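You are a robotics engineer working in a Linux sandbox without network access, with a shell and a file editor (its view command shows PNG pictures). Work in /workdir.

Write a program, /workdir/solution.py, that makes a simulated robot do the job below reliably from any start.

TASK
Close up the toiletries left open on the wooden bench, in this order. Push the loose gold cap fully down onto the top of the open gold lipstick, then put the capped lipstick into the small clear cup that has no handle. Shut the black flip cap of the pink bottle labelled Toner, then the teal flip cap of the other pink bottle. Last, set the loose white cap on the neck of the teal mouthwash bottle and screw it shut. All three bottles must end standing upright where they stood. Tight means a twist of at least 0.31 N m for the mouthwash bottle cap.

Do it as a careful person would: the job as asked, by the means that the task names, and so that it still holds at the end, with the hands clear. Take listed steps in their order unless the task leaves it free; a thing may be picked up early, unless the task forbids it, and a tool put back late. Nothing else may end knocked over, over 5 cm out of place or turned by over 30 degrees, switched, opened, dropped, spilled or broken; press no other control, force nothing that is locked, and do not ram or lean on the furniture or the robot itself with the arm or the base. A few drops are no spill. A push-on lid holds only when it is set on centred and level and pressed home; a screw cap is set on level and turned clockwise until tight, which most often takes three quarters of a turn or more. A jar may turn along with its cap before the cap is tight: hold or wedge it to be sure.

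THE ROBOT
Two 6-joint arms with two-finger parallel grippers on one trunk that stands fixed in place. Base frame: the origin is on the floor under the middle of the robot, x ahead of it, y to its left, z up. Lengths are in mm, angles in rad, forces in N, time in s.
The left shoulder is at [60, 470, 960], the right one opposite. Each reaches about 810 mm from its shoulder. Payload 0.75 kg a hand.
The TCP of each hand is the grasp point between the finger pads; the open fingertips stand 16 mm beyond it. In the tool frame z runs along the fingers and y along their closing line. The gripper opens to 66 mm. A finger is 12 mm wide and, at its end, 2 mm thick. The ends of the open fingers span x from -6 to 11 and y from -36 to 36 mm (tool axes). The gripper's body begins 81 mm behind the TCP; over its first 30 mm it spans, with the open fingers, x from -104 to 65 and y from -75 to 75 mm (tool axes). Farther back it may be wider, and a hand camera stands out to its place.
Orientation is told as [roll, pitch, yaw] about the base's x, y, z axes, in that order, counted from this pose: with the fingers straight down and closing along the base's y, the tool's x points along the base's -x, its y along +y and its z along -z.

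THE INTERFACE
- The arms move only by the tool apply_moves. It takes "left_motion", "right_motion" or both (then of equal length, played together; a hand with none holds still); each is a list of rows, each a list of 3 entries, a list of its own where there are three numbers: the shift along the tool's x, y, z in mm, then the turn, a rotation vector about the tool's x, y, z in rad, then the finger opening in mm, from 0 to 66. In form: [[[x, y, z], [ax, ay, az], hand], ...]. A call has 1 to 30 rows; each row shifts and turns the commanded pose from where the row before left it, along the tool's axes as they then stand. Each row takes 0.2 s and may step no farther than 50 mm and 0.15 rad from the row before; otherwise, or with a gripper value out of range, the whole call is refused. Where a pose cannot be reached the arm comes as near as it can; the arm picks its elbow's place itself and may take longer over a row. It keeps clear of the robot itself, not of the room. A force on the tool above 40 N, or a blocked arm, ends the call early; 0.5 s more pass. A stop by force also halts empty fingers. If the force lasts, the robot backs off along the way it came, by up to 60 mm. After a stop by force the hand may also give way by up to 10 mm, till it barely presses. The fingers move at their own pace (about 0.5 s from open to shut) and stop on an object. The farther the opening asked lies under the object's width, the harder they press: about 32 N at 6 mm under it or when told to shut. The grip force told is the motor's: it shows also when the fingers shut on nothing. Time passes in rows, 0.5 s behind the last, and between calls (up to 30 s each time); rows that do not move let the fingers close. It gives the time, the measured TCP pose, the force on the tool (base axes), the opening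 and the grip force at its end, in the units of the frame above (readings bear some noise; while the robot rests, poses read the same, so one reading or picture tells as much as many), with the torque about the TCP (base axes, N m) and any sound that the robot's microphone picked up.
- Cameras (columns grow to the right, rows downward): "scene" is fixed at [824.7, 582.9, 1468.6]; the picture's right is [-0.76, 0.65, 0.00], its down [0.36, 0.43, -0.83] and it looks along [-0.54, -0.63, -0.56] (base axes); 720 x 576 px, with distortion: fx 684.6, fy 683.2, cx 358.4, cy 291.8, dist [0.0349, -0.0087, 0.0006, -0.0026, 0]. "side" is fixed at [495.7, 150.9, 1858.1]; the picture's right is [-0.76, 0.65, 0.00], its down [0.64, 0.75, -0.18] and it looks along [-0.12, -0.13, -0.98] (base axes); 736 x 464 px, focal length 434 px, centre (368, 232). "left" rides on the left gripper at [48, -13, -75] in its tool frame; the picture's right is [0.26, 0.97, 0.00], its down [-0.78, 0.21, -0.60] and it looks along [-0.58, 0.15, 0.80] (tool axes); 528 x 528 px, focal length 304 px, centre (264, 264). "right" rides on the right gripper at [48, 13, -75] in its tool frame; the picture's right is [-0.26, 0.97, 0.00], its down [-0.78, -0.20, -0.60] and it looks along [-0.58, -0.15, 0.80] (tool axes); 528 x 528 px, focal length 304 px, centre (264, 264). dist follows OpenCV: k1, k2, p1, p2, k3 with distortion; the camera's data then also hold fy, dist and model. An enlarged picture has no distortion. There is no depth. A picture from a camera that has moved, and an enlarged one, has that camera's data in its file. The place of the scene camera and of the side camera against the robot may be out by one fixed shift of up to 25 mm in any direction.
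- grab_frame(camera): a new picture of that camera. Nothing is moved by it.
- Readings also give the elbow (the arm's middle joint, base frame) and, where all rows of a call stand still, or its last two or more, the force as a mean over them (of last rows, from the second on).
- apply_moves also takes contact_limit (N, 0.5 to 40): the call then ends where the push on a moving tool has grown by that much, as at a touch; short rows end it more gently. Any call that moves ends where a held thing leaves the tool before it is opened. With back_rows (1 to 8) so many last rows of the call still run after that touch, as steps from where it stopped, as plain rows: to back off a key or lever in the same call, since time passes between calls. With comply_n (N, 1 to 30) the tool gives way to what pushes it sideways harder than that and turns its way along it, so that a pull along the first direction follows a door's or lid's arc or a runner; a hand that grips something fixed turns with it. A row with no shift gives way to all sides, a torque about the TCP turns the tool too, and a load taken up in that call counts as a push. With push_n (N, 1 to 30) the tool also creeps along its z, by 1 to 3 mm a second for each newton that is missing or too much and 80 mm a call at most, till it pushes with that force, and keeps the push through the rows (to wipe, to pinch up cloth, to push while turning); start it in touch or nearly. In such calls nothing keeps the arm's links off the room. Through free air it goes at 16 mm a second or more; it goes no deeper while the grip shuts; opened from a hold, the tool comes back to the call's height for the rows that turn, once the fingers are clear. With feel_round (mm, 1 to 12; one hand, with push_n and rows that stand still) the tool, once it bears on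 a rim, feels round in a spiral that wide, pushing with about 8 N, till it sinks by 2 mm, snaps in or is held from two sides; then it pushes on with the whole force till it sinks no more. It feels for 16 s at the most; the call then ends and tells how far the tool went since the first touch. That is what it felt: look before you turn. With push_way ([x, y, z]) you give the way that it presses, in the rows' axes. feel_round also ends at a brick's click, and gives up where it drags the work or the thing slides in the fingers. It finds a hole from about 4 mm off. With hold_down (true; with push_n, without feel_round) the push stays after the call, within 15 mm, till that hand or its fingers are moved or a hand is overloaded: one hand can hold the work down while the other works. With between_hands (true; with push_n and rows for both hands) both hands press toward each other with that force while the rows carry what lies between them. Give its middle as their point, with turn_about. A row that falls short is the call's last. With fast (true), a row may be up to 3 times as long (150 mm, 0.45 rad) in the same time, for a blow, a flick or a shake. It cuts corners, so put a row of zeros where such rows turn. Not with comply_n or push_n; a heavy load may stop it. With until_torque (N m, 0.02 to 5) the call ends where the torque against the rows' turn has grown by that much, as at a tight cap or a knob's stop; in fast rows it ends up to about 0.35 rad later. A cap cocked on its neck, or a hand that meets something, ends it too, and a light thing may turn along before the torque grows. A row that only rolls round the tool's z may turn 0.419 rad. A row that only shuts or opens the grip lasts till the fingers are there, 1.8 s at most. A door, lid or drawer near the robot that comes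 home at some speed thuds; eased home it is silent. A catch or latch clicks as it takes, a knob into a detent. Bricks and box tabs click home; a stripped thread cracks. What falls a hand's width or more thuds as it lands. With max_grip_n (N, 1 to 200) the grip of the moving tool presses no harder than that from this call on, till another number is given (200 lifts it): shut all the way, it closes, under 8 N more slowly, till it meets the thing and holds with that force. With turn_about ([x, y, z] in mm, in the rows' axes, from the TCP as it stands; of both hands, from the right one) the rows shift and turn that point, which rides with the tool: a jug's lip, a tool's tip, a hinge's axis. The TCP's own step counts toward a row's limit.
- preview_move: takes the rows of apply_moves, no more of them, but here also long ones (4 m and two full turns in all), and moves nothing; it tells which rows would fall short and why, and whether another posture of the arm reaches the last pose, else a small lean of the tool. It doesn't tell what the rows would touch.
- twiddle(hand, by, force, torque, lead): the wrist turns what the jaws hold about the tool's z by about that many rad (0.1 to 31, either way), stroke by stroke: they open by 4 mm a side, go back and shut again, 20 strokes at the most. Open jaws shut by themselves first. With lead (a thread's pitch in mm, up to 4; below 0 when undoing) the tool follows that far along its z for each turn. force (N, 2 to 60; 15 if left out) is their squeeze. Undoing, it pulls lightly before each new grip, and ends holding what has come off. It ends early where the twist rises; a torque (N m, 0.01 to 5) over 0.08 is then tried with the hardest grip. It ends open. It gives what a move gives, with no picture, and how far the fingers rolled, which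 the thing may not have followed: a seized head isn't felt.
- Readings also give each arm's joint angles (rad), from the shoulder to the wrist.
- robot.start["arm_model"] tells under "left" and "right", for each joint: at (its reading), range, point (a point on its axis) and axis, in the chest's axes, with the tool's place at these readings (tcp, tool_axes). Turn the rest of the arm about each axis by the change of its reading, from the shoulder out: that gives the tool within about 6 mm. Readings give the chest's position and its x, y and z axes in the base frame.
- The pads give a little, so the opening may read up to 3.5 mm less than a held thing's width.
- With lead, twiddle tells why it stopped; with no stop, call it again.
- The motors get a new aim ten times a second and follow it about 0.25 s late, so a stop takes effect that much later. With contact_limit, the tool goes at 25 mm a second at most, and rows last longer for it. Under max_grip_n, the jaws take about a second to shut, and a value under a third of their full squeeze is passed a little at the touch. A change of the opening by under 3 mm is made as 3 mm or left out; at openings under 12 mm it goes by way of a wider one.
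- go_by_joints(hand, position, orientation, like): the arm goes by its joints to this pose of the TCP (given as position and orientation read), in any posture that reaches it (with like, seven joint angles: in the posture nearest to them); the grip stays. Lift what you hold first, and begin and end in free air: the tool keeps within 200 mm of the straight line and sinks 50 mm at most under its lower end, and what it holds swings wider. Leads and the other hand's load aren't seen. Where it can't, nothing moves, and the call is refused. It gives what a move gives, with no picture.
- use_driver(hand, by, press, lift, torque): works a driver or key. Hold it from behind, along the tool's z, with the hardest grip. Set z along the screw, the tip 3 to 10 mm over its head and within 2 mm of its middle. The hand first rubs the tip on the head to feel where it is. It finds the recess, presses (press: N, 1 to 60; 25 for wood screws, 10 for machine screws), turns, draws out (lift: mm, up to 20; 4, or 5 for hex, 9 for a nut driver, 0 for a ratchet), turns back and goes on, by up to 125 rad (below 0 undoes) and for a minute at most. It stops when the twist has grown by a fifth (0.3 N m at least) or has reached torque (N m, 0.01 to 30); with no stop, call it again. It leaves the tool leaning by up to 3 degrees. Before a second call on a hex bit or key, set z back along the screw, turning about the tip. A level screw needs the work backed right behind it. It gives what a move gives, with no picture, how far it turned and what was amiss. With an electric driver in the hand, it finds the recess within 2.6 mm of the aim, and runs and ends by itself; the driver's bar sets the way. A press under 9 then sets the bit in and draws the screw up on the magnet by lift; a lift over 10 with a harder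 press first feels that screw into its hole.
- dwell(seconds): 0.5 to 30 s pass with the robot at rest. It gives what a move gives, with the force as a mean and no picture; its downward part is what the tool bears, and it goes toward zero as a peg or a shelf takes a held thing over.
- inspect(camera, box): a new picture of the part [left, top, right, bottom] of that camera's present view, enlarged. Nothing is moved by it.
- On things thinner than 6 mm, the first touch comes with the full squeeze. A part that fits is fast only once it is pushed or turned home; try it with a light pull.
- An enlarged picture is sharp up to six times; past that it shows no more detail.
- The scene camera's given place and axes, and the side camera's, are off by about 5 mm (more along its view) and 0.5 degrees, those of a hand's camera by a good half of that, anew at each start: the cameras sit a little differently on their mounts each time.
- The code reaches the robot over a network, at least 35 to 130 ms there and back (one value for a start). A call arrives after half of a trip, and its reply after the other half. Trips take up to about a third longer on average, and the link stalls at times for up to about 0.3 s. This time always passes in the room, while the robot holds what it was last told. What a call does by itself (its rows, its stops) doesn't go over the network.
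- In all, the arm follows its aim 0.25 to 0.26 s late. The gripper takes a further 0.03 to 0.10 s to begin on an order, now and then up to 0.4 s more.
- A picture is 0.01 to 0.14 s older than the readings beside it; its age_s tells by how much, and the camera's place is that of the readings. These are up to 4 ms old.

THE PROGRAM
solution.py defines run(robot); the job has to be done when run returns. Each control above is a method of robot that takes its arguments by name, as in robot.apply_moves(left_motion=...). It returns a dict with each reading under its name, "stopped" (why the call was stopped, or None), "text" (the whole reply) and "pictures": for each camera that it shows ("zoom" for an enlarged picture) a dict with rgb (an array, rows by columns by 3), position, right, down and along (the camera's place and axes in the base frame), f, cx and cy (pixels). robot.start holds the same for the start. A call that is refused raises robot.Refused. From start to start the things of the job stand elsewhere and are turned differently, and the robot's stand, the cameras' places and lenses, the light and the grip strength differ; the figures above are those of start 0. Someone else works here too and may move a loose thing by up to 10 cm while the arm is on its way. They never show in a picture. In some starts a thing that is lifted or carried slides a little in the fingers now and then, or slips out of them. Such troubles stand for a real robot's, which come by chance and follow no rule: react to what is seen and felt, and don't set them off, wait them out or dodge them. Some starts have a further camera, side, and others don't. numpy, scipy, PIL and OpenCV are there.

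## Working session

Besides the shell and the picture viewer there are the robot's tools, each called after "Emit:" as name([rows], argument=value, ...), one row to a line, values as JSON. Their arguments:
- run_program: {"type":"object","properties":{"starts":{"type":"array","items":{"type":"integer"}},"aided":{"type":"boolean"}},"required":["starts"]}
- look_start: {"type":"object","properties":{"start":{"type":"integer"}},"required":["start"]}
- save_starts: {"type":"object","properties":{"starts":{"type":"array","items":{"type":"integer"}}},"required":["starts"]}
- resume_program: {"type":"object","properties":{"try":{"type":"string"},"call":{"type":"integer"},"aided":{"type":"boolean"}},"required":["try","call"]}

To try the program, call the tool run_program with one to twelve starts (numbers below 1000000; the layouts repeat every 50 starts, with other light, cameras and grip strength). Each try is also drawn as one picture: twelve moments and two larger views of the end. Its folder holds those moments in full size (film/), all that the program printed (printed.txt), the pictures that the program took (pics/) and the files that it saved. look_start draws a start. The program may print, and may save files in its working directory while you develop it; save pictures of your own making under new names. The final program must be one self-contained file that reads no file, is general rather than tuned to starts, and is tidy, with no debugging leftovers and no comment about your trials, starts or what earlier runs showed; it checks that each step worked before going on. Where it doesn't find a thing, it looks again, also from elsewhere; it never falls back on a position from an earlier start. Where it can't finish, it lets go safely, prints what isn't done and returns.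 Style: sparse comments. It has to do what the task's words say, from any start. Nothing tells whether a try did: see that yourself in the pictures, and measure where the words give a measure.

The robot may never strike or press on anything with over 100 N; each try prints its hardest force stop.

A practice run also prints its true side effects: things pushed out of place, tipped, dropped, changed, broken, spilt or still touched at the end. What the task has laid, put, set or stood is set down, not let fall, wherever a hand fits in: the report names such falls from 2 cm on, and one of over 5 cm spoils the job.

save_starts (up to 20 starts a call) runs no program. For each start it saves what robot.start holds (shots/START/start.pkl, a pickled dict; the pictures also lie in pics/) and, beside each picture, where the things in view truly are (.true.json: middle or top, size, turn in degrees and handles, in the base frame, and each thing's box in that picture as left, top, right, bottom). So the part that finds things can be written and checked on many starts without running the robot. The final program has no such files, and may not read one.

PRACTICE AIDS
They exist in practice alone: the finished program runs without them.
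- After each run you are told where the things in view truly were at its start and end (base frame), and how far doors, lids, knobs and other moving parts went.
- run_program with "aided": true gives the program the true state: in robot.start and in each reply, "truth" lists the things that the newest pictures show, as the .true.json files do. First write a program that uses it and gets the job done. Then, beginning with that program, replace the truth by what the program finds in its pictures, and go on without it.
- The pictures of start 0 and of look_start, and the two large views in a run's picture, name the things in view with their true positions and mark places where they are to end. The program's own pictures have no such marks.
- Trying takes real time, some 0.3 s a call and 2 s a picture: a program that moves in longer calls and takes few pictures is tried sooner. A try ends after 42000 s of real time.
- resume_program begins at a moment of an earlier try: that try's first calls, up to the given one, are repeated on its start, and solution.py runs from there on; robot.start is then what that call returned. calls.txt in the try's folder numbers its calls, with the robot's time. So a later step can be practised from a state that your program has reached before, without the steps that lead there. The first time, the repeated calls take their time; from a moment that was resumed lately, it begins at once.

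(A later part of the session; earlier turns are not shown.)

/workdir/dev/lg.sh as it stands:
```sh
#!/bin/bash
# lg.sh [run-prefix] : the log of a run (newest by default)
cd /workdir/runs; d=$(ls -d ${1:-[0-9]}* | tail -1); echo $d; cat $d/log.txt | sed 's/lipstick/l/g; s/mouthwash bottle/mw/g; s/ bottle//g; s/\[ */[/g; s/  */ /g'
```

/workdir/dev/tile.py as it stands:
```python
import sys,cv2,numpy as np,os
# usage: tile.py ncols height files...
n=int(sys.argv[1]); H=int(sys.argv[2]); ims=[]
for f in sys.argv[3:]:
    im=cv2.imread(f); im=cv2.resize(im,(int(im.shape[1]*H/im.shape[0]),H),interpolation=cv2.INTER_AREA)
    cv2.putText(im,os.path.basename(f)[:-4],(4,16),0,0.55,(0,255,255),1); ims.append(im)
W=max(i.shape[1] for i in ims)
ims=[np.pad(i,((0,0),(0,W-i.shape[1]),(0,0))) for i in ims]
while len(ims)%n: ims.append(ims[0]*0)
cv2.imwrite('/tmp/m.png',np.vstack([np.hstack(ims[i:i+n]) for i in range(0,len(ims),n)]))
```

Emit:
run_program(starts=[1,2,3,4,5,6,7,8], aided=true)

```text
start 1: the program ran to its end; ended at 756 s after 331 calls; force stops 0; side effects: toner tipped; mouthwash tipped; coral lipstick on the floor; coral lipstick/cap on the floor; toner was pushed out of place; mouthwash was pushed out of place; picture: runs/022_start1/film.png
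truly, at the start (base frame, mm): lipstick middle [522.0, 58.0, 884.0], turned 151.0 degrees; rinsing cup middle [523.0, 277.0, 898.0], turned -149.0 degrees; toner bottle lid middle [613.0, -20.0, 1009.0], turned to 100.0 degrees (shut 0.0, open 150.0); cleanser bottle lid middle [546.0, -250.0, 1016.0], turned to 100.0 degrees (shut 0.0, open 150.0); mouthwash bottle middle [394.0, 2.0, 934.0], turned -107.0 degrees; mouthwash bottle cap middle [430.0, -240.0, 858.0], turned 90.0 degrees; cleanser bottle middle [570.0, -250.0, 924.0], turned 90.0 degrees; toner bottle middle [590.0, -20.0, 921.0], turned -90.0 degrees
truly, at the end (base frame, mm): lipstick middle [315.0, 1781.0, 10.0], turned 79.0 degrees; rinsing cup middle [523.0, 277.0, 898.0], turned -149.0 degrees; toner bottle lid middle [436.0, -11.0, 905.0], turned to 150.0 degrees (shut 0.0, open 150.0); cleanser bottle lid middle [546.0, -250.0, 1016.0], turned to 100.0 degrees (shut 0.0, open 150.0); mouthwash bottle middle [302.0, -472.0, 1143.0], turned -152.0 degrees; mouthwash bottle cap middle [375.0, -472.0, 1181.0], turned 74.0 degrees; cleanser bottle middle [570.0, -250.0, 924.0], turned 90.0 degrees
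truly, parts that move: toner bottle lid turns from 0 (shut) to 150 (open) degrees: 100 at the start, 100 to 150 on the way, 150 at the end; cleanser bottle lid turns from 0 (shut) to 150 (open) degrees: 100 at the start, 100 to 100 on the way, 100 at the end; bath thermometer power button slides from 0 (shut) to 2 (open) mm: -0 at the start, -0 to -0 on the way, -0 at the end; wax heater dial turns from 0 (shut) to 140 (open) degrees: 0 at the start, 0 to 0 on the way, 0 at the end; label printer print button slides from 0 (shut) to 2 (open) mm: -0 at the start, -0 to -0 on the way, -0 at the end; steriliser box start button slides from 0 (shut) to 2 (open) mm: -0 at the start, -0 to -0 on the way, -0 at the end
put the lipstick into the cup: the rinsing cup is not where it was
Not done: put the lipstick into the cup
shut the toner: the toner bottle is not where it was
Not done: shut the toner
shut the other pink bottle: the right hand has no room to work
Not done: shut the other pink bottle
screw the mouthwash shut: the mouthwash bottle cap is not where it was
Not done: screw the mouthwash shut

start 2: the program ran to its end; ended at 650 s after 341 calls; force stops 1, the hardest at 40 N; side effects: none; picture: runs/022_start2/film.png
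truly, at the start (base frame, mm): lipstick middle [366.0, 93.0, 884.0], turned 58.0 degrees; rinsing cup middle [536.0, 259.0, 898.0], turned -135.0 degrees; toner bottle lid middle [613.0, -20.0, 1009.0], turned to 100.0 degrees (shut 0.0, open 150.0); cleanser bottle lid middle [546.0, -250.0, 1016.0], turned to 100.0 degrees (shut 0.0, open 150.0); mouthwash bottle middle [515.0, -47.0, 934.0], turned 21.0 degrees; mouthwash bottle cap middle [430.0, -240.0, 858.0], turned 90.0 degrees; lipstick cap middle [470.0, 170.0, 873.0], turned 90.0 degrees; cleanser bottle middle [570.0, -250.0, 924.0], turned 90.0 degrees; toner bottle middle [590.0, -20.0, 921.0], turned -90.0 degrees
truly, at the end (base frame, mm): lipstick middle [540.0, 256.0, 889.0], turned 84.0 degrees; rinsing cup middle [536.0, 259.0, 898.0], turned -136.0 degrees; toner bottle lid middle [589.0, -20.0, 995.0], turned to -0.0 degrees (shut 0.0, open 150.0); cleanser bottle lid middle [570.0, -250.0, 1002.0], turned to -0.0 degrees (shut 0.0, open 150.0); mouthwash bottle middle [511.0, -47.0, 934.0], turned 24.0 degrees; lipstick cap middle [540.0, 256.0, 906.0], turned 104.0 degrees; cleanser bottle middle [570.0, -250.0, 925.0], turned 90.0 degrees
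truly, parts that move: toner bottle lid turns from 0 (shut) to 150 (open) degrees: 100 at the start, -0 to 100 on the way, -0 at the end; cleanser bottle lid turns from 0 (shut) to 150 (open) degrees: 100 at the start, -0 to 100 on the way, -0 at the end; bath thermometer power button slides from 0 (shut) to 2 (open) mm: -0 at the start, -0 to -0 on the way, -0 at the end; wax heater dial turns from 0 (shut) to 140 (open) degrees: 0 at the start, 0 to 0 on the way, 0 at the end; label printer print button slides from 0 (shut) to 2 (open) mm: -0 at the start, -0 to -0 on the way, -0 at the end; steriliser box start button slides from 0 (shut) to 2 (open) mm: -0 at the start, -0 to -0 on the way, -0 at the end; ultrasonic cleaner start button slides from 0 (shut) to 2 (open) mm: -0 at the start, -0 to -0 on the way, -0 at the end; brush washer power button slides from 0 (shut) to 2 (open) mm: -0 at the start, -0 to -0 on the way, -0 at the end
   [128] stopped: stopped in row 6 (right hand): the force on the tool passed its limit at 40 N (the readings are from after the stop); the commanded pose is now the measured one
shut the toner: the right arm was stopped: stopped in row 6 (right hand): the force on the tool passed its limit at 40 N (the readings are from after the stop); the commanded pose is now the measured one
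Not done: shut the toner

start 3: the program ran to its end; ended at 478 s after 247 calls; force stops 2, the hardest at 40 N; side effects: toner tipped; toner was pushed out of place; mouthwash is still touched; picture: runs/022_start3/film.png
truly, at the start (base frame, mm): lipstick middle [506.0, 89.0, 884.0], turned 38.0 degrees; rinsing cup middle [488.0, 249.0, 898.0], turned -176.0 degrees; toner bottle lid middle [563.0, -70.0, 1009.0], turned to 100.0 degrees (shut 0.0, open 150.0); cleanser bottle lid middle [496.0, -300.0, 1016.0], turned to 100.0 degrees (shut 0.0, open 150.0); mouthwash bottle middle [504.0, -186.0, 934.0], turned 60.0 degrees; lipstick cap middle [420.0, 120.0, 873.0], turned 90.0 degrees; mouthwash bottle cap middle [380.0, -290.0, 858.0], turned 90.0 degrees; toner bottle middle [540.0, -70.0, 921.0], turned -90.0 degrees; cleanser bottle middle [520.0, -300.0, 924.0], turned 90.0 degrees; bath thermometer power button middle [585.0, 72.0, 865.0], slid to -0.0 (shut 0.0, open 2.0); bath thermometer middle [585.0, -10.0, 857.0], turned -90.0 degrees
truly, at the end (base frame, mm): lipstick middle [495.0, 245.0, 889.0], turned 51.0 degrees; rinsing cup middle [488.0, 249.0, 898.0], turned -176.0 degrees; toner bottle lid middle [386.0, -127.0, 900.0], turned to 134.6 degrees (shut 0.0, open 150.0); cleanser bottle lid middle [520.0, -300.0, 1002.0], turned to -0.0 degrees (shut 0.0, open 150.0); mouthwash bottle middle [504.0, -192.0, 970.0], turned 59.0 degrees; mouthwash bottle cap middle [502.0, -188.0, 1053.0], turned 91.0 degrees; cleanser bottle middle [520.0, -300.0, 925.0], turned 90.0 degrees; toner bottle middle [461.0, -94.0, 871.0], turned -75.0 degrees; nail buffer middle [610.0, -210.0, 861.0], turned 82.0 degrees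; comb middle [690.0, -230.0, 852.0], turned 93.0 degrees; bath thermometer middle [585.0, -10.0, 857.0], turned -90.0 degrees; blusher brush middle [600.0, -440.0, 863.0], turned 95.0 degrees; bath thermometer power button middle [585.0, 72.0, 865.0], slid to -0.0 (shut 0.0, open 2.0); foundation brush middle [660.0, -440.0, 860.0], turned 95.0 degrees; steriliser box start button middle [785.0, -290.0, 892.0], slid to -0.0 (shut 0.0, open 2.0); label printer print button middle [817.0, -55.0, 918.0], slid to -0.0 (shut 0.0, open 2.0)
truly, parts that move: toner bottle lid turns from 0 (shut) to 150 (open) degrees: 100 at the start, 100 to 134.6 on the way, 134.6 at the end; cleanser bottle lid turns from 0 (shut) to 150 (open) degrees: 100 at the start, -0 to 100 on the way, -0 at the end; bath thermometer power button slides from 0 (shut) to 2 (open) mm: -0 at the start, -0 to -0 on the way, -0 at the end; wax heater dial turns from 0 (shut) to 140 (open) degrees: 0 at the start, 0 to 0 on the way, 0 at the end; steriliser box start button slides from 0 (shut) to 2 (open) mm: -0 at the start, -0 to -0 on the way, -0 at the end; label printer print button slides from 0 (shut) to 2 (open) mm: -0 at the start, -0 to -0 on the way, -0 at the end; steriliser box lid turns from 0 (shut) to 105 (open) degrees: -0 at the start, -0 to -0 on the way, -0 at the end; brush washer power button slides from 0 (shut) to 2 (open) mm: -0 at the start, -0 to -0 on the way, -0 at the end
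          ~^^^^^^^^^^^^^
  File "/workdir/dev/sol.py", line 1334, in carry
    arm.glide(start + 10 * UP, R, at, SLOW, free=False)
    ~~~~~~~~~^^^^^^^^^^^^^^^^^^^^^^^^^^^^^^^^^^^^^^^^^^
  File "/workdir/dev/tr.py", line 29, in g
    try: r=f(self,*a,**k)
           ~^^^^^^^^^^^^^
  File "/workdir/dev/sol.py", line 833, in glide
    self.follow(path, pace, free)
    ~~~~~~~~~~~^^^^^^^^^^^^^^^^^^
  File "/workdir/dev/sol.py", line 785, in follow
    self.send(rows + self.still(2) + self.rows(aim(passed, 0), FAST))
    ~~~~~~~~~^^^^^^^^^^^^^^^^^^^^^^^^^^^^^^^^^^^^^^^^^^^^^^^^^^^^^^^^
  File "/workdir/dev/sol.py", line 766, in send
    raise Trouble(f"the {self.side} arm was stopped: {reply['stopped']}")
sol.Trouble: the left arm was stopped: stopped in row 3 (left hand): the force on the tool passed its limit at 40 N (the readings are from after the stop); the commanded pose is now the measured one

During handling of the above exception, another exception occurred:

Traceback (most recent call last):
  File "/workdir/dev/tr.py", line 90, in main
    try: sol.run(rb)
         ~~~~~~~^^^^
  File "/workdir/dev/sol.py", line 1424, in run
    Job(robot).run()
    ~~~~~~~~~~~~~~^^
  File "/workdir/dev/sol.py", line 1416, in run
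    self.recover()
    ~~~~~~~~~~~~^^
  File "/workdir/dev/tr.py", line 29, in g
    try: r=f(self,*a,**k)
           ~^^^^^^^^^^^^^
  File "/workdir/dev/sol.py", line 1398, in recover
    arm.rise(40)
    ~~~~~~~~^^^^
  File "/workdir/dev/tr.py", line 29, in g
    try: r=f(self,*a,**k)
           ~^^^^^^^^^^^^^
  File "/workdir/dev/sol.py", line 860, in rise
    return self.glide(target - flat(self.heading(at)) * min(inward, 3), R, free=False)
           ~~~~~~~~~~^^^^^^^^^^^^^^^^^^^^^^^^^^^^^^^^^^^^^^^^^^^^^^^^^^^^^^^^^^^^^^^^^
  File "/workdir/dev/tr.py", line 29, in g
    try: r=f(self,*a,**k)
           ~^^^^^^^^^^^^^
  File "/workdir/dev/sol.py", line 833, in glide
    self.follow(path, pace, free)
    ~~~~~~~~~~~^^^^^^^^^^^^^^^^^^
  File "/workdir/dev/sol.py", line 785, in follow
    self.send(rows + self.still(2) + self.rows(aim(passed, 0), FAST))
    ~~~~~~~~~^^^^^^^^^^^^^^^^^^^^^^^^^^^^^^^^^^^^^^^^^^^^^^^^^^^^^^^^
  File "/workdir/dev/sol.py", line 766, in send
    raise Trouble(f"the {self.side} arm was stopped: {reply['stopped']}")
sol.Trouble: the left arm was stopped: stopped in row 8 (left hand): the force on the tool passed its limit at 40 N (the readings are from after the stop); the commanded pose is now the measured one

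start 4: the program ran to its end; ended at 761 s after 396 calls; force stops 1, the hardest at 40 N; side effects: none; picture: runs/022_start4/film.png
truly, at the start (base frame, mm): lipstick middle [487.0, 49.0, 884.0], turned 28.0 degrees; rinsing cup middle [489.0, 233.0, 898.0], turned -171.0 degrees; toner bottle lid middle [563.0, -20.0, 1009.0], turned to 100.0 degrees (shut 0.0, open 150.0); cleanser bottle lid middle [496.0, -250.0, 1016.0], turned to 100.0 degrees (shut 0.0, open 150.0); mouthwash bottle middle [383.0, -30.0, 934.0], turned -140.0 degrees; mouthwash bottle cap middle [380.0, -240.0, 858.0], turned 90.0 degrees; lipstick cap middle [420.0, 170.0, 873.0], turned 90.0 degrees; cleanser bottle middle [520.0, -250.0, 924.0], turned 90.0 degrees; toner bottle middle [540.0, -20.0, 921.0], turned -90.0 degrees; bath thermometer power button middle [585.0, 122.0, 865.0], slid to -0.0 (shut 0.0, open 2.0); bath thermometer middle [585.0, 40.0, 857.0], turned -90.0 degrees; nail buffer middle [610.0, -160.0, 861.0], turned 82.0 degrees; blusher brush middle [600.0, -390.0, 863.0], turned 95.0 degrees
truly, at the end (base frame, mm): lipstick middle [499.0, 227.0, 889.0], turned 44.0 degrees; rinsing cup middle [489.0, 233.0, 898.0], turned -171.0 degrees; toner bottle lid middle [539.0, -20.0, 995.0], turned to -0.0 degrees (shut 0.0, open 150.0); cleanser bottle lid middle [490.0, -250.0, 1013.0], turned to 123.0 degrees (shut 0.0, open 150.0); mouthwash bottle middle [383.0, -30.0, 934.0], turned -139.0 degrees; cleanser bottle middle [520.0, -250.0, 925.0], turned 90.0 degrees; lipstick cap middle [499.0, 227.0, 906.0], turned 68.0 degrees; blusher brush middle [600.0, -390.0, 863.0], turned 95.0 degrees; bangle middle [620.0, 460.0,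 853.0], turned 90.0 degrees; bangle middle [620.0, 385.0, 853.0], turned 90.0 degrees; rechargeable battery middle [600.0, -627.0, 857.0], turned 90.0 degrees; press-on nail stand middle [630.0, 600.0, 861.0], turned -90.0 degrees; rechargeable battery middle [600.0, -653.0, 857.0], turned 90.0 degrees
truly, parts that move: toner bottle lid turns from 0 (shut) to 150 (open) degrees: 100 at the start, -0 to 100 on the way, -0 at the end; cleanser bottle lid turns from 0 (shut) to 150 (open) degrees: 100 at the start, 100 to 123 on the way, 123 at the end; bath thermometer power button slides from 0 (shut) to 2 (open) mm: -0 at the start, -0 to -0 on the way, -0 at the end; wax heater dial turns from 0 (shut) to 140 (open) degrees: 0 at the start, 0 to 0 on the way, 0 at the end; label printer print button slides from 0 (shut) to 2 (open) mm: -0 at the start, -0 to -0 on the way, -0 at the end; steriliser box start button slides from 0 (shut) to 2 (open) mm: -0 at the start, -0 to -0 on the way, -0 at the end; brush washer power button slides from 0 (shut) to 2 (open) mm: -0 at the start, -0 to -0 on the way, -0 at the end; steriliser box lid turns from 0 (shut) to 105 (open) degrees: -0 at the start, -0 to -0 on the way, -0 at the end
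   [135] stopped: stopped in row 3 (right hand): the force on the tool passed its limit at 40 N (the readings are from after the stop); the commanded pose is now the measured one
shut the toner: the right arm was stopped: stopped in row 3 (right hand): the force on the tool passed its limit at 40 N (the readings are from after the stop); the commanded pose is now the measured one
Not done: shut the toner
shut the other pink bottle: the lid of the cleanser bottle did not click shut
Not done: shut the other pink bottle

start 5: the program ran to its end; ended at 578 s after 306 calls; force stops 0; side effects: none; picture: runs/022_start5/film.png
truly, at the start (base frame, mm): lipstick middle [525.0, 95.0, 884.0], turned 10.0 degrees; rinsing cup middle [372.0, 276.0, 898.0], turned 11.0 degrees; toner bottle lid middle [563.0, -20.0, 1009.0], turned to 100.0 degrees (shut 0.0, open 150.0); cleanser bottle lid middle [496.0, -250.0, 1016.0], turned to 100.0 degrees (shut 0.0, open 150.0); mouthwash bottle middle [487.0, -91.0, 934.0], turned 172.0 degrees; lipstick cap middle [420.0, 170.0, 873.0], turned 90.0 degrees; mouthwash bottle cap middle [380.0, -240.0, 858.0], turned 90.0 degrees; toner bottle middle [540.0, -20.0, 921.0], turned -90.0 degrees; cleanser bottle middle [520.0, -250.0, 924.0], turned 90.0 degrees; bath thermometer power button middle [585.0, 122.0, 865.0], slid to -0.0 (shut 0.0, open 2.0); bath thermometer middle [585.0, 40.0, 857.0], turned -90.0 degrees
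truly, at the end (base frame, mm): lipstick middle [380.0, 270.0, 889.0], turned 17.0 degrees; rinsing cup middle [372.0, 276.0, 898.0], turned 11.0 degrees; toner bottle lid middle [563.0, -20.0, 1009.0], turned to 100.0 degrees (shut 0.0, open 150.0); cleanser bottle lid middle [520.0, -250.0, 1002.0], turned to -0.0 degrees (shut 0.0, open 150.0); mouthwash bottle middle [485.0, -90.0, 934.0], turned 172.0 degrees; lipstick cap middle [380.0, 270.0, 906.0], turned 75.0 degrees; cleanser bottle middle [520.0, -250.0, 925.0], turned 90.0 degrees; blusher brush middle [600.0, -390.0, 863.0], turned 95.0 degrees; bangle middle [620.0, 460.0, 853.0], turned 90.0 degrees; rechargeable battery middle [600.0, -627.0, 857.0], turned 90.0 degrees; mouthwash bottle cap middle [485.0, -90.0, 1014.0], turned -161.0 degrees; bangle middle [620.0, 385.0, 853.0], turned 90.0 degrees; rechargeable battery middle [600.0, -653.0, 857.0], turned 90.0 degrees
truly, parts that move: toner bottle lid turns from 0 (shut) to 150 (open) degrees: 100 at the start, 100 to 100 on the way, 100 at the end; cleanser bottle lid turns from 0 (shut) to 150 (open) degrees: 100 at the start, -0 to 100 on the way, -0 at the end; bath thermometer power button slides from 0 (shut) to 2 (open) mm: -0 at the start, -0 to -0 on the way, -0 at the end; wax heater dial turns from 0 (shut) to 140 (open) degrees: 0 at the start, 0 to 0 on the way, 0 at the end; label printer print button slides from 0 (shut) to 2 (open) mm: -0 at the start, -0 to -0 on the way, -0 at the end; steriliser box start button slides from 0 (shut) to 2 (open) mm: -0 at the start, -0 to -0 on the way, -0 at the end; brush washer power button slides from 0 (shut) to 2 (open) mm: -0 at the start, -0 to -0 on the way, -0 at the end; steriliser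 box lid turns from 0 (shut) to 105 (open) degrees: -0 at the start, -0 to -0 on the way, -0 at the end
shut the toner: the toner bottle is not where it was
Not done: shut the toner

start 6: the program ran to its end; ended at 596 s after 303 calls; force stops 0; side effects: toner tipped; toner was pushed out of place; picture: runs/022_start6/film.png
truly, at the start (base frame, mm): lipstick middle [390.0, -1.0, 884.0], turned -125.0 degrees; rinsing cup middle [453.0, 289.0, 898.0], turned 117.0 degrees; toner bottle lid middle [613.0, -70.0, 1009.0], turned to 100.0 degrees (shut 0.0, open 150.0); cleanser bottle lid middle [546.0, -300.0, 1016.0], turned to 100.0 degrees (shut 0.0, open 150.0); mouthwash bottle middle [503.0, -206.0, 934.0], turned 11.0 degrees; mouthwash bottle cap middle [430.0, -290.0, 858.0], turned 90.0 degrees; cleanser bottle middle [570.0, -300.0, 924.0], turned 90.0 degrees; toner bottle middle [590.0, -70.0, 921.0], turned -90.0 degrees; bangle middle [670.0, 410.0, 853.0], turned 90.0 degrees; press-on nail stand middle [680.0, 550.0, 861.0], turned -90.0 degrees; bangle middle [670.0, 335.0, 853.0], turned 90.0 degrees; lipstick cap middle [470.0, 120.0, 873.0], turned 90.0 degrees; press-on nail stand middle [680.0, 680.0, 861.0], turned -90.0 degrees
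truly, at the end (base frame, mm): lipstick middle [461.0, 285.0, 889.0], turned -94.0 degrees; rinsing cup middle [453.0, 289.0, 898.0], turned 117.0 degrees; toner bottle lid middle [484.0, 74.0, 867.0], turned to 149.5 degrees (shut 0.0, open 150.0); cleanser bottle lid middle [571.0, -300.0, 1002.0], turned to -0.0 degrees (shut 0.0, open 150.0); mouthwash bottle middle [502.0, -205.0, 934.0], turned 11.0 degrees; lipstick cap middle [461.0, 285.0, 906.0], turned 106.0 degrees; mouthwash bottle cap middle [502.0, -205.0, 1014.0], turned -140.0 degrees; cleanser bottle middle [570.0, -300.0, 925.0], turned 90.0 degrees
truly, parts that move: toner bottle lid turns from 0 (shut) to 150 (open) degrees: 100 at the start, 100 to 149.6 on the way, 149.5 at the end; cleanser bottle lid turns from 0 (shut) to 150 (open) degrees: 100 at the start, -0 to 100 on the way, -0 at the end; bath thermometer power button slides from 0 (shut) to 2 (open) mm: -0 at the start, -0 to -0 on the way, -0 at the end; wax heater dial turns from 0 (shut) to 140 (open) degrees: 0 at the start, 0 to 0 on the way, 0 at the end; label printer print button slides from 0 (shut) to 2 (open) mm: -0 at the start, -0 to -0 on the way, -0 at the end; steriliser box start button slides from 0 (shut) to 2 (open) mm: -0 at the start, -0 to -0 on the way, -0 at the end; label printer lid turns from 0 (shut) to 105 (open) degrees: -0 at the start, -0 to -0 on the way, -0 at the end; brush washer power button slides from 0 (shut) to 2 (open) mm: -0 at the start, -0 to -0 on the way, -0 at the end
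shut the toner: the toner bottle is not where it was
Not done: shut the toner

start 7: the program ran to its end; ended at 569 s after 300 calls; force stops 0; side effects: toner tipped; toner was pushed out of place; picture: runs/022_start7/film.png
truly, at the start (base frame, mm): lipstick middle [520.0, 127.0, 884.0], turned -97.0 degrees; rinsing cup middle [490.0, 329.0, 898.0], turned -34.0 degrees; toner bottle lid middle [563.0, -20.0, 1009.0], turned to 100.0 degrees (shut 0.0, open 150.0); cleanser bottle lid middle [496.0, -250.0, 1016.0], turned to 100.0 degrees (shut 0.0, open 150.0); mouthwash bottle middle [434.0, -147.0, 934.0], turned -56.0 degrees; mouthwash bottle cap middle [380.0, -240.0, 858.0], turned 90.0 degrees; lipstick cap middle [420.0, 170.0, 873.0], turned 90.0 degrees; cleanser bottle middle [520.0, -250.0, 924.0], turned 90.0 degrees; toner bottle middle [540.0, -20.0, 921.0], turned -90.0 degrees; bath thermometer power button middle [585.0, 122.0, 865.0], slid to -0.0 (shut 0.0, open 2.0); bath thermometer middle [585.0, 40.0, 857.0], turned -90.0 degrees; nail buffer middle [610.0, -160.0, 861.0], turned 82.0 degrees; blusher brush middle [600.0, -390.0, 863.0], turned 95.0 degrees
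truly, at the end (base frame, mm): lipstick middle [499.0, 326.0, 889.0], turned -79.0 degrees; rinsing cup middle [490.0, 329.0, 898.0], turned -34.0 degrees; toner bottle lid middle [390.0, -70.0, 902.0], turned to 150.0 degrees (shut 0.0, open 150.0); cleanser bottle lid middle [521.0, -250.0, 1002.0], turned to -0.0 degrees (shut 0.0, open 150.0); mouthwash bottle middle [431.0, -149.0, 934.0], turned -56.0 degrees; lipstick cap middle [499.0, 326.0, 906.0], turned 111.0 degrees; mouthwash bottle cap middle [431.0, -149.0, 1014.0], turned -139.0 degrees; cleanser bottle middle [520.0, -250.0, 925.0], turned 90.0 degrees; blusher brush middle [600.0, -390.0, 863.0], turned 95.0 degrees; bangle middle [620.0, 460.0, 853.0], turned 90.0 degrees; bangle middle [620.0, 385.0, 853.0], turned 90.0 degrees; rechargeable battery middle [600.0, -627.0, 857.0], turned 90.0 degrees
truly, parts that move: toner bottle lid turns from 0 (shut) to 150 (open) degrees: 100 at the start, 100 to 150 on the way, 150 at the end; cleanser bottle lid turns from 0 (shut) to 150 (open) degrees: 100 at the start, -0 to 100 on the way, -0 at the end; bath thermometer power button slides from 0 (shut) to 2 (open) mm: -0 at the start, -0 to -0 on the way, -0 at the end; wax heater dial turns from 0 (shut) to 140 (open) degrees: 0 at the start, 0 to 0 on the way, 0 at the end; label printer print button slides from 0 (shut) to 2 (open) mm: -0 at the start, -0 to -0 on the way, -0 at the end; steriliser box start button slides from 0 (shut) to 2 (open) mm: -0 at the start, -0 to -0 on the way, -0 at the end; brush washer power button slides from 0 (shut) to 2 (open) mm: -0 at the start, -0 to -0 on the way, -0 at the end; ultrasonic cleaner start button slides from 0 (shut) to 2 (open) mm: -0 at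 the start, -0 to -0 on the way, -0 at the end
shut the toner: the toner bottle is not where it was
Not done: shut the toner

start 8: the program ran to its end; ended at 918 s after 450 calls; force stops 2, the hardest at 40 N; side effects: toner tipped; coral lipstick on the floor; coral lipstick/cap on the floor; toner was pushed out of place; picture: runs/022_start8/film.png
truly, at the start (base frame, mm): lipstick middle [445.0, -22.0, 884.0], turned -132.0 degrees; rinsing cup middle [528.0, 340.0, 898.0], turned 132.0 degrees; toner bottle lid middle [613.0, -20.0, 1009.0], turned to 100.0 degrees (shut 0.0, open 150.0); cleanser bottle lid middle [546.0, -250.0, 1016.0], turned to 100.0 degrees (shut 0.0, open 150.0); mouthwash bottle middle [486.0, -149.0, 934.0], turned 82.0 degrees; mouthwash bottle cap middle [430.0, -240.0, 858.0], turned 90.0 degrees; cleanser bottle middle [570.0, -250.0, 924.0], turned 90.0 degrees; bangle middle [670.0, 460.0, 853.0], turned 90.0 degrees; bangle middle [670.0, 385.0, 853.0], turned 90.0 degrees; lipstick cap middle [470.0, 170.0, 873.0], turned 90.0 degrees; toner bottle middle [590.0, -20.0, 921.0], turned -90.0 degrees; press-on nail stand middle [680.0, 600.0, 861.0], turned -90.0 degrees
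truly, at the end (base frame, mm): lipstick middle [16.0, 285.0, 10.0], turned -56.0 degrees; rinsing cup middle [528.0, 340.0, 898.0], turned 132.0 degrees; toner bottle lid middle [430.0, -24.0, 905.0], turned to 149.6 degrees (shut 0.0, open 150.0); cleanser bottle lid middle [570.0, -250.0, 1002.0], turned to -0.0 degrees (shut 0.0, open 150.0); mouthwash bottle middle [486.0, -147.0, 934.0], turned 80.0 degrees; mouthwash bottle cap middle [486.0, -147.0, 1014.0], turned -142.0 degrees; cleanser bottle middle [569.0, -250.0, 925.0], turned 90.0 degrees
truly, parts that move: toner bottle lid turns from 0 (shut) to 150 (open) degrees: 100 at the start, 100 to 150 on the way, 149.6 at the end; cleanser bottle lid turns from 0 (shut) to 150 (open) degrees: 100 at the start, -0 to 100 on the way, -0 at the end; bath thermometer power button slides from 0 (shut) to 2 (open) mm: -0 at the start, -0 to -0 on the way, -0 at the end; wax heater dial turns from 0 (shut) to 140 (open) degrees: 0 at the start, 0 to 0 on the way, 0 at the end; label printer print button slides from 0 (shut) to 2 (open) mm: -0 at the start, -0 to -0 on the way, -0 at the end; steriliser box start button slides from 0 (shut) to 2 (open) mm: -0 at the start, -0 to -0 on the way, -0 at the end; ultrasonic cleaner lid turns from 0 (shut) to 105 (open) degrees: -0 at the start, -0 to -0 on the way, -0 at the end; label printer lid turns from 0 (shut) to 105 (open) degrees: -0 at the start, -0 to -0 on the way, -0 at the end
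put the lipstick into the cup: the rinsing cup is not where it was
Not done: put the lipstick into the cup
   [159] stopped: stopped in row 3 (right hand): the force on the tool passed its limit at 40 N (the readings are from after the stop); the commanded pose is now the measured one
shut the toner: the right arm was stopped: stopped in row 3 (right hand): the force on the tool passed its limit at 40 N (the readings are from after the stop); the commanded pose is now the measured one
Not done: shut the toner
   [246] stopped: stopped in row 3 (right hand): the force on the tool passed its limit at 40 N (the readings are from after the stop); the commanded pose is now the measured one
shut the other pink bottle: the right arm was stopped: stopped in row 3 (right hand): the force on the tool passed its limit at 40 N (the readings are from after the stop); the commanded pose is now the measured one
Not done: shut the other pink bottle
```

```bash
cd /workdir/dev; for s in 1 2 3 4 5 6 7 8; do ./lg.sh 022_start$s | awk '/stow_l (DONE|TROUBLE)/{f=1;next} f&&/shut_lid (DONE|TROUBLE)/{exit} f' | grep -v "rise 40\|survey\|recover" | sed 's/; \(rechargeable\|bangle\|blusher\|nail\|comb\|press-on\)[^;]*//g' | cut -c1-170 | tail -${N:-13}; echo; done
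```

```text
[128 298] glide r to [602.6 -17.1 168.2] miss [1.1 1.3 0. ] ang 0.2 T: toner b lid [436 -11 905] a150.0; mw b [393 2 934]; toner b [512 -16 871] t90
[129 300] glide r to [595.6 -16.9 166.2] miss [-0.4 0.8 -0.9] ang 0.2 
[130 302] glide r to [589.6 -16.7 162.2] miss [-0.6 0.3 -0.5] ang 0.2 
[131 303] glide r to [585.6 -16.5 157.2] miss [0.8 -0.5 -1.2] ang 0.2 
[132 305] glide r to [583.6 -16.5 153.2] miss [0.3 0.6 -0.4] ang 0.1 
[133 306] settle r to [583.6 -16.5 152.8] miss [0.3 0.6 -0. ] ang 0.1 
[134 308] dip 4.0 at [583.3 -14.9 147.5] 
[134 308] press 3 [0.8 1.4 -1.3] F [-3.2 -0.7 -2.5] op 0.0 [] 
[135 310] press 5 [-3.1 1.2 -17.2] F [2.1 3.4 4.6] op 0.0 [] 
[136 311] press -> False [-4. 1.8 -18.3] 
[137 313] rise 10 op 0.0 
[138 315] glide r to [590.6 -16.7 167.2] miss [-0.7 -0.5 -0.4] ang 0.1 
[140 315] locate TROUBLE the toner is not where it was 

[118 236] dip 4.0 at [581.2 -19.8 151.6] 
[118 236] press 3 [0.6 0.3 2.7] F [-0.5 -1. -0.3] op 0.0 [] 
[119 238] press 5 [-0.5 -0. 2.5] F [-0.1 -0.1 7.1] op 0.0 [] 
[120 240] press 7 [-1.9 -1.2 2.3] F [5.8 2.6 12. ] op 0.0 [] 
[121 241] press 9 [-3.8 -3. 2.3] F [0.6 -1.9 13. ] op 0.0 [] 
[122 243] press 11 [-2.8 -2.6 2.3] F [13.9 6.9 15.7] op 0.0 [] 
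[123 244] press 13 [-1.1 -0.5 2.4] F [2. -0.9 16.2] op 0.0 [] 
[124 246] press 15 [1. 3. 2.2] F [13.8 5.7 19.8] op 0.0 [] 
[125 248] press 17 [1.3 4.4 2.2] F [11.1 5.1 22.3] op 0.0 [] T: toner b lid [588 -17 995] a-0.0
[126 250] press 19 [0.3 3.8 2. ] F [17.4 7.7 25.9] op 0.0 [] T: toner b lid [588 -19 995] a-0.0
[127 252] press 21 [-1.7 4.9 1.9] F [14.9 9.9 27.2] op 0.0 [] T: toner b lid [586 -20 996] a-0.0; toner b [588 -20 921] t1
[128 254] STOPPED stopped in row 6 (right hand): the force on the tool passed its limit at 40 N (the readings are from after the stop); the commanded pose is now the meas
[128 254] press TROUBLE the right arm was stopped: stopped in row 6 (right hand): the force on the tool passed its limit at 40 N (the readings are from after the stop); t

[103 207] glide r to [550.9 -67.5 168.4] miss [0.8 1.3 -2.2] ang 0.2 T: toner b lid [386 -127 900] a134.6; toner b [461 -94 871] t90
[104 208] glide r to [544. -68.2 166.4] miss [1.2 -0.2 -1.5] ang 0.6 
[105 210] glide r to [538. -68.9 162.4] miss [0.7 1.3 -1.4] ang 0.2 
[106 212] glide r to [534. -69.3 157.4] miss [-0.2 0.8 0.3] ang 0.2 
[107 213] glide r to [532. -69.5 153.4] miss [-0.2 -1.4 0.4] ang 0.3 
[110 217] settle r to [532. -69.5 153. ] miss [0.1 0. 1.2] ang 0.3 
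[111 219] dip 4.0 at [531.8 -69. 150.6] 
[111 219] press 3 [0.1 0.5 1.6] F [-3.2 -2.2 -2.3] op 0.0 [] 
[112 221] press 5 [-5. 0.5 -9.8] F [-3. -3. 2.9] op 0.0 [] 
[113 222] press -> False [-5.4 0.9 -10.6] 
[114 224] rise 10 op 0.0 
[115 227] glide r to [539. -68.8 167.4] miss [0.3 1. 0.4] ang 0.1 
[117 227] locate TROUBLE the toner is not where it was 

[125 244] dip 4.0 at [523.6 -22.5 151.9] 
[125 244] press 3 [-0.4 0.3 2.6] F [-5.4 -4.6 -3. ] op 0.0 [] 
[126 246] press 5 [-0.7 0.4 2.1] F [2.2 2.8 9.2] op 0.0 [] 
[127 247] press 7 [-1.2 -0.5 1.8] F [0. -0.4 9.3] op 0.0 [] 
[128 248] press 9 [-1.4 -1.1 1.5] F [1.8 1.1 12.8] op 0.0 [] 
[129 249] press 11 [-1.4 -1.6 1.4] F [7.3 6. 16.6] op 0.0 [] 
[130 250] press 13 [-1.7 -1.6 1.4] F [11.6 10.8 21.3] op 0.0 [] 
[131 251] press 15 [-1.8 -0.9 1.3] F [14.1 14.5 25.3] op 0.0 [] 
[132 252] press 17 [-1.9 -0.5 1.6] F [7.3 5.6 23.3] op 0.0 [] 
[133 253] press 19 [-1.8 0. 1.3] F [12.1 9.7 27.3] op 0.0 [] 
[134 254] press 21 [-1.5 1.1 1.3] F [12.3 11.9 28.7] op 0.0 [] 
[135 256] STOPPED stopped in row 3 (right hand): the force on the tool passed its limit at 40 N (the readings are from after the stop); the commanded pose is now the meas
[135 256] press TROUBLE the right arm was stopped: stopped in row 3 (right hand): the force on the tool passed its limit at 40 N (the readings are from after the stop); t

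[94 192] travel l to [310.2 470.1 290. ] miss [-2.5 -0.2 -2.5] ang 0.3 T: bangle [620 385 853]
[96 198] travel r to [536.9 -19.6 187.4] miss [2.4 0. -1.7] ang 0.2 
[98 198] locate TROUBLE the toner is not where it was 

[108 220] glide r to [601.9 -63.2 168.3] miss [1.4 -0.9 -0.7] ang 0.3 
[109 222] glide r to [594.9 -63.2 166.3] miss [-0.5 0.1 -2. ] ang 0.4 
[110 224] glide r to [588.9 -63.2 162.3] miss [0.7 0.6 -1.4] ang 0.2 
[111 226] glide r to [584.9 -63.2 157.3] miss [-0.7 0.6 1. ] ang 0.3 
[112 227] glide r to [582.9 -63.2 153.3] miss [-0.1 0.9 -0.3] ang 0.1 
[115 231] settle r to [582.9 -63.2 152.9] miss [-0.5 -0.2 -0.2] ang 0.3 
[116 233] dip 4.0 at [582.5 -62.4 146.6] 
[116 233] press 3 [0.2 0.9 -2.4] F [-6.6 -5.6 -5.6] op 0.0 [] 
[117 236] press 5 [-2.7 0.2 -14.7] F [-2.9 -0.4 3.2] op 0.0 [] 
[118 237] press -> False [-2.7 -0.3 -15.3] 
[119 238] rise 10 op 0.0 
[120 241] glide r to [589.9 -63.2 167.3] miss [2. -0.8 -0.3] ang 0.3 
[122 241] locate TROUBLE the toner is not where it was 

[103 213] glide r to [549.5 -15.8 168.4] miss [0.5 -1.3 -0.5] ang 0.1 T: toner b lid [388 -69 903] a149.6
[104 214] glide r to [542.5 -16. 166.4] miss [0.1 -0.3 -0.2] ang 0.1 
[105 216] glide r to [536.5 -16.2 162.4] miss [-0.2 -0.6 -1.7] ang 0.2 
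[106 218] glide r to [532.5 -16.4 157.4] miss [0.3 0.7 -0.4] ang 0.2 
[107 220] glide r to [530.5 -16.4 153.4] miss [-0.4 -0.4 -0. ] ang 0.4 
[108 221] settle r to [530.5 -16.4 153. ] miss [-0.3 -0.3 0.6] ang 0.4 
[109 223] dip 4.0 at [529.9 -16.6 149.6] 
[109 223] press 3 [-0.5 0.3 0.5] F [-4.5 -3.6 -1.8] op 0.0 [] 
[110 225] press 5 [-2.9 -0.4 -11.9] F [3.8 3. 5.2] op 0.0 [] 
[111 226] press -> False [-3.3 0.4 -12.5] 
[112 228] rise 10 op 0.0 
[113 230] glide r to [537.5 -16.2 167.4] miss [0. -0.2 0.9] ang 0.2 
[115 230] locate TROUBLE the toner is not where it was 

[139 317] glide r to [639.4 -21. 169. ] miss [-0. -0.9 -2.1] ang 0.2 T: toner b lid [605 -20 1006] a134.6; toner b [582 -20 922] t6
[140 320] glide r to [613.4 -21. 169. ] miss [1.7 1. 0.2] ang 0.2 T: toner b lid [592 -19 1005] a150.0; toner b [575 -19 923] t12
[141 322] glide r to [606.4 -21. 168. ] miss [1.3 2. 2.7] ang 0.4 T: toner b lid [584 -19 1006] a150.0; toner b [571 -19 923] t15
[142 324] glide r to [599.4 -21. 166. ] miss [-0.6 -1. 5.4] ang 0.6 T: toner b lid [578 -22 1006] a150.0; toner b [568 -21 923] t17
[143 325] glide r to [593.4 -21. 162. ] miss [0. 0.2 10. ] ang 1.1 T: toner b lid [572 -21 1007] a150.0; toner b [566 -20 923] t19
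[144 328] glide r to [589.4 -21. 157. ] miss [2.9 -1.8 15. ] ang 1.8 
[145 330] glide r to [587.4 -21. 153. ] miss [1.9 -2.1 19. ] ang 2.3 T: toner b lid [569 -21 1007] a150.0; toner b [564 -20 923] t20
[156 359] settle r to [587.4 -21. 152.6] miss [-0.4 -0.3 19. ] ang 2.0 T: toner b lid [565 -21 1006] a150.0; toner b [563 -20 922] t22
[157 361] dip 4.0 at [587.1 -22. 171.7] 
[157 361] press 3 [-0.9 -0.7 23.1] F [-4.5 -4.8 7.4] op 0.0 [] 
[158 363] press 5 [-1.8 -0. 22.7] F [15.2 13.3 30.3] op 0.0 [] 
[159 364] STOPPED stopped in row 3 (right hand): the force on the tool passed its limit at 40 N (the readings are from after the stop); the commanded pose is now the meas
[159 364] press TROUBLE the right arm was stopped: stopped in row 3 (right hand): the force on the tool passed its limit at 40 N (the readings are from after the stop); t
```

```bash
cd /workdir/dev; for s in 1 2 3 4 6 7 8; do ./lg.sh 022_start$s | awk '/stow_l (DONE|TROUBLE)/{f=1;next} f&&/ dip /{exit} f' | grep -v "rise 40\|survey\|recover\|travel l" | sed 's/; \(rechargeable\|bangle\|blusher\|nail\|comb\|press-on\)[^;]*//g; s/toner b/t/g; s/ ang [0-9.]*//' | cut -c1-150 | head -6; echo; done; grep -h HEARD ../runs/022_start{2,4}/log.txt; python3 tile.py 4 330 ../runs/022_start5/L098.jpg $(ls ../runs/022_start7/L*.jpg | sed -n 7p) $(ls ../runs/022_start2/L*.jpg | sed -n 7p)  $(ls ../runs/022_start3/L*.jpg | sed -n 7p)
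```

```text
[122 287] travel r to [590.8 -16.5 187. ] miss [-0.4 0.2 -3.1] T: l cap [308 467 1130] t9
[124 287] locate toner [590.6 -16.7] moved [-0.2 -0.2] err [0.6 3.3 1. ] fit 0.89 seen True 
[125 291] glide r to [635.6 -18.3 187.2] miss [0.2 0.1 -2.6] T: l [306 467 1113] t9
[126 294] glide r to [635.6 -18.3 169.2] miss [-0.1 -1.2 0.7] 
[127 296] glide r to [609.6 -17.4 169.2] miss [-0.4 0.8 -3.9] T: t lid [433 -13 905] a149.9; mw b [384 1 936] t6; t [510 -17 871] t90
[128 298] glide r to [602.6 -17.1 168.2] miss [1.1 1.3 0. ] T: t lid [436 -11 905] a150.0; mw b [393 2 934]; t [512 -16 871] t90

[93 196] travel r to [593.2 -21.3 187.1] miss [-1.4 -0.8 -4.3] 
[95 196] locate toner [592.4 -20.3] moved [-0.8 1. ] err [2.4 -0.3 0.6] fit 0.86 seen False 
[96 199] glide r to [637.4 -20.3 187.1] miss [0.3 -0. -1.2] 
[97 202] glide r to [637.4 -20.3 169.1] miss [0.6 0.4 0.4] 
[98 204] glide r to [611.4 -20.3 169.1] miss [0.7 -0.2 -3.3] T: t lid [599 -20 1008] a53.7
[99 206] glide r to [604.4 -20.3 168.1] miss [0.9 -0.4 -1.4] T: t lid [597 -20 1007] a46.4

[97 196] travel r to [538.8 -68.5 187.1] miss [1. -1.4 -3. ] 
[99 196] locate toner [539. -68.8] moved [0.1 -0.2] err [-1. 1.2 -0.2] fit 0.95 seen True 
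[100 200] glide r to [583.7 -64.1 187.4] miss [-1.4 -1.3 0.3] 
[101 202] glide r to [583.7 -64.1 169.4] miss [1. 0. -1.] 
[102 205] glide r to [557.9 -66.8 169.4] miss [-0.7 -1.2 0.8] T: t lid [534 -74 1011] a121.8; t [524 -72 923] t13
[103 207] glide r to [550.9 -67.5 168.4] miss [0.8 1.3 -2.2] T: t lid [386 -127 900] a134.6; t [461 -94 871] t90

[96 197] travel r to [533.1 -23. 187.7] miss [-2.7 1.6 -2.5] 
[98 197] locate toner [534.3 -23.9] moved [1.2 -0.9] err [-5.7 -3.9 1.4] fit 0.93 seen True 
[99 201] glide r to [579.3 -23.9 187.6] miss [-0.4 -0.9 -2.4] 
[100 203] glide r to [579.3 -23.9 169.6] miss [0.7 -1.5 -2.1] 
[101 206] glide r to [553.3 -23.9 169.6] miss [-0.2 -0.9 -0.8] T: t lid [551 -19 1009] a59.6
[102 208] glide r to [546.3 -23.9 168.6] miss [-0.4 -0.8 -1.9] T: t lid [547 -20 1007] a46.8

[102 209] travel r to [589.6 -63.4 187.1] miss [-1.5 1.9 -2.9] 
[104 209] locate toner [589.9 -63.2] moved [0.3 0.2] err [-0.1 6.8 1.4] fit 0.93 seen True 
[105 213] glide r to [634.9 -63.2 187.3] miss [-0.5 -1.2 -1.4] 
[106 216] glide r to [634.9 -63.2 169.3] miss [0. -0.5 2. ] T: t lid [608 -69 1008] a121.9; t [585 -70 922] t4
[107 218] glide r to [608.9 -63.2 169.3] miss [0. 0.6 -2.9] T: t lid [435 -36 904] a149.6; t [510 -56 871] t90
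[108 220] glide r to [601.9 -63.2 168.3] miss [1.4 -0.9 -0.7] 

[97 202] travel r to [537.7 -16.2 187. ] miss [0.8 0.4 -2.2] 
[99 202] locate toner [537.5 -16.2] moved [-0.2 -0. ] err [-2.5 3.8 1.2] fit 0.93 seen True 
[100 206] glide r to [582.4 -14.6 187.4] miss [-1.4 1.2 -1.2] 
[101 208] glide r to [582.4 -14.6 169.4] miss [0.4 0.3 -1.5] T: t lid [557 -20 1007] a131.6; t [534 -20 922] t5
[102 211] glide r to [556.5 -15.5 169.4] miss [1. 0.7 -3. ] T: t lid [387 -67 903] a149.6; t [460 -40 871] t90
[103 213] glide r to [549.5 -15.8 168.4] miss [0.5 -1.3 -0.5] T: t lid [388 -69 903] a149.6

[135 311] travel r to [594.5 -21.3 187. ] miss [-2.4 3.5 -1.6] 
[137 311] locate toner [594.4 -21. ] moved [-0.1 0.3] err [4.4 -1. 0.4] fit 0.92 seen True 
[138 315] glide r to [639.4 -21. 187. ] miss [-0.3 0.2 -2. ] 
[139 317] glide r to [639.4 -21. 169. ] miss [-0. -0.9 -2.1] T: t lid [605 -20 1006] a134.6; t [582 -20 922] t6
[140 320] glide r to [613.4 -21. 169. ] miss [1.7 1. 0.2] T: t lid [592 -19 1005] a150.0; t [575 -19 923] t12
[141 322] glide r to [606.4 -21. 168. ] miss [1.3 2. 2.7] T: t lid [584 -19 1006] a150.0; t [571 -19 923] t15

[74 154] HEARD snap
[109 222] HEARD click
[191 397] HEARD click
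[77 157] HEARD snap
[115 228] HEARD click
```

View /tmp/m.png

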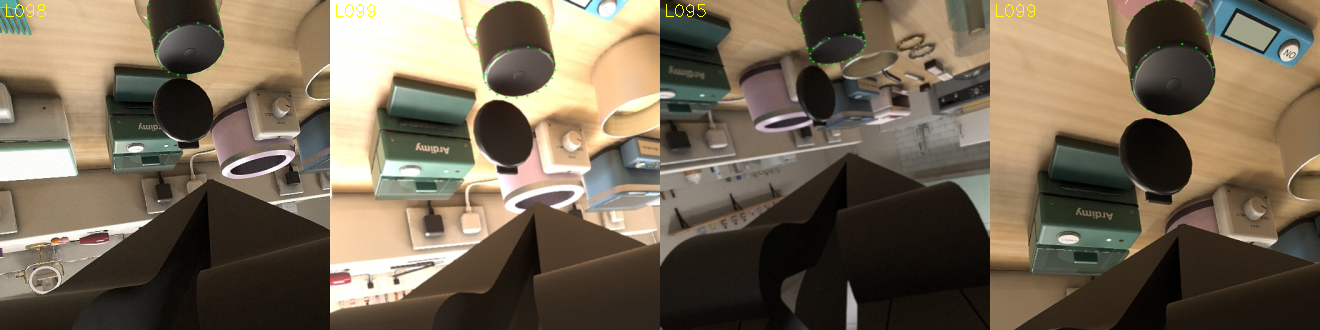

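```bash
cd /workdir/dev; F='s/; \(rechargeable\|bangle\|blusher\|nail\|comb\|press-on\)[^;]*//g; s/ ang [0-9.]*//'; for s in 1 8; do ./lg.sh 022_start$s | awk '/cap_l DONE/{f=1} f&&/stow_l (DONE|TROUBLE)/{exit} f' | sed "$F" | cut -c1-220; done; echo; ./lg.sh 022_start4 | grep "survey" | cut -c1-300;  ./lg.sh 022_start3 | awk '/plan_hold/{f=1} f' | sed "$F" | head -12 | cut -c1-200; echo; for s in 1 2 3 4 5 6 7 8; do ./lg.sh 022_start$s | awk -v s=$s '/grasp l cap/{f=1;printf "%s lean %s:",s,$NF} f&&/ dip /{printf " dip->%s",$8} /HEARD snap/{printf " snap@%s |",last} / press [0-9]/{last=$4} /cap_l DONE/{f=0} /grasp mw cap/{f=1} /cap_mouthwash/{print "";exit}'; done; python3 tile.py 4 330 $(ls ../runs/022_start1/L*.jpg | sed -n 5,6p) $(ls ../runs/022_start8/L*.jpg | sed -n 5,6p)
```

```text
[77 157] cap_l DONE ========== 
[78 163] travel l to [521.7 279.8 116.8] miss [0.4 -0.3 1.5] T: l [523 276 1002] t1; l cap [523 276 1019] t1
[80 163] locate TROUBLE the rinsing cup is not where it was 
[89 179] cap_l DONE ========== 
[91 186] travel l to [534. 338.2 116.8] miss [-1.8 1. 1. ] T: l [527 341 1003] t1; l cap [527 342 1020] t1
[93 186] locate TROUBLE the rinsing cup is not where it was 

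[46 74] survey bench 851.4 n 13 l cap [-5.9 -3. ] ; l [-6.6 -2.8] ; rinsing cup [-5.6 -3.6] ; toner [-6.9 -3. ] [0. 97.]; cleanser [-7.3 -2.7] [182. 100.]; mw [-6.5 -2.4] ; mw cap [-7.5 -2.2] 
[175 334] survey bench 850.6 n 36 rinsing cup [-5.2 -0.6] ; toner [-5.6 -2.6] [-6. -6.]; cleanser [-6.1 -2.7] [0. -6.]; mw [-5.7 -2.6] ; mw cap [-6.3 -2.5] T: rechargeable battery [600 -653 857] t90
[249 496] survey bench 850.9 n 53 rinsing cup [-5.3 -0.3] ; toner [-5.5 -2.7] [2. -6.]; cleanser [-6.2 -2.5] [180. 123.]; mw [-5.5 -2.5] ; mw cap [-6.2 -2.3] 
[234 453] plan_hold (np.float64(1.1102230246251565e-15), array([481.4, -186.4, 849.9])) 
[236 460] travel l to [501.4 -186.4 90. ] miss [-2.8 -2.1 -7.4] 
[238 460] locate mw [505.7 -191.1] moved [4.3 -4.8] err [2.7 -4.1 -0.1] fit 0.44 seen False 
[241 467] settle l to [501.4 -186.4 90. ] miss [-0.2 0. -1.2] 
[242 470] glide l to [501.4 -186.4 90. ] miss [-0.2 0.4 -2.9] 
[243 472] grasp mw op 57.5 at [88.3 -0. 25.6] lean 1.35 T: mw b [502 -188 934]; mw b cap [502 -188 1017]
[244 474] glide l to [501.9 -186. 10. ] miss [2.3 -1.3 -1.1] T: mw b [502 -189 943] t1; mw b cap [503 -187 1025] t1
[245 475] STOPPED stopped in row 3 (left hand): the force on the tool passed its limit at 40 N (the readings are from after the stop); the commanded pose is now the measured one
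[245 475] glide TROUBLE the left arm was stopped: stopped in row 3 (left hand): the force on the tool passed its limit at 40 N (the readings are from after the stop); the commanded pose is now the mea
[245 475] carry TROUBLE the left arm was stopped: stopped in row 3 (left hand): the force on the tool passed its limit at 40 N (the readings are from after the stop); the commanded pose is now the mea
[245 475] screw_mouthwash TROUBLE the left arm was stopped: stopped in row 3 (left hand): the force on the tool passed its limit at 40 N (the readings are from after the stop); the commanded pose is n
[247 478] STOPPED stopped in row 8 (left hand): the force on the tool passed its limit at 40 N (the readings are from after the stop); the commanded pose is now the measured one

1 lean 0.42: dip->40.1] snap@8.0 | dip->167.7] dip->167.7] dip->158.3]
2 lean 0.12: dip->40.5] snap@5.5 | dip->167.7] dip->167.9] dip->160.
3 lean 0.30: dip->38. snap@8.0 | dip->167.8] dip->158.3]
4 lean 0.30: dip->39.1] snap@10.5 | dip->167.7] dip->167.6] dip->159.7]
5 lean 0.30: dip->40.9] snap@10.5 | dip->158.3]
6 lean 0.24: dip->40. snap@5.5 | dip->162.9]
7 lean 0.25: dip->38.9] snap@3.0 | dip->167.9] dip->168. dip->158.8]
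8 lean 0.53: dip->39.7] snap@3.0 | dip->167.8] dip->168. dip->158.5]
```

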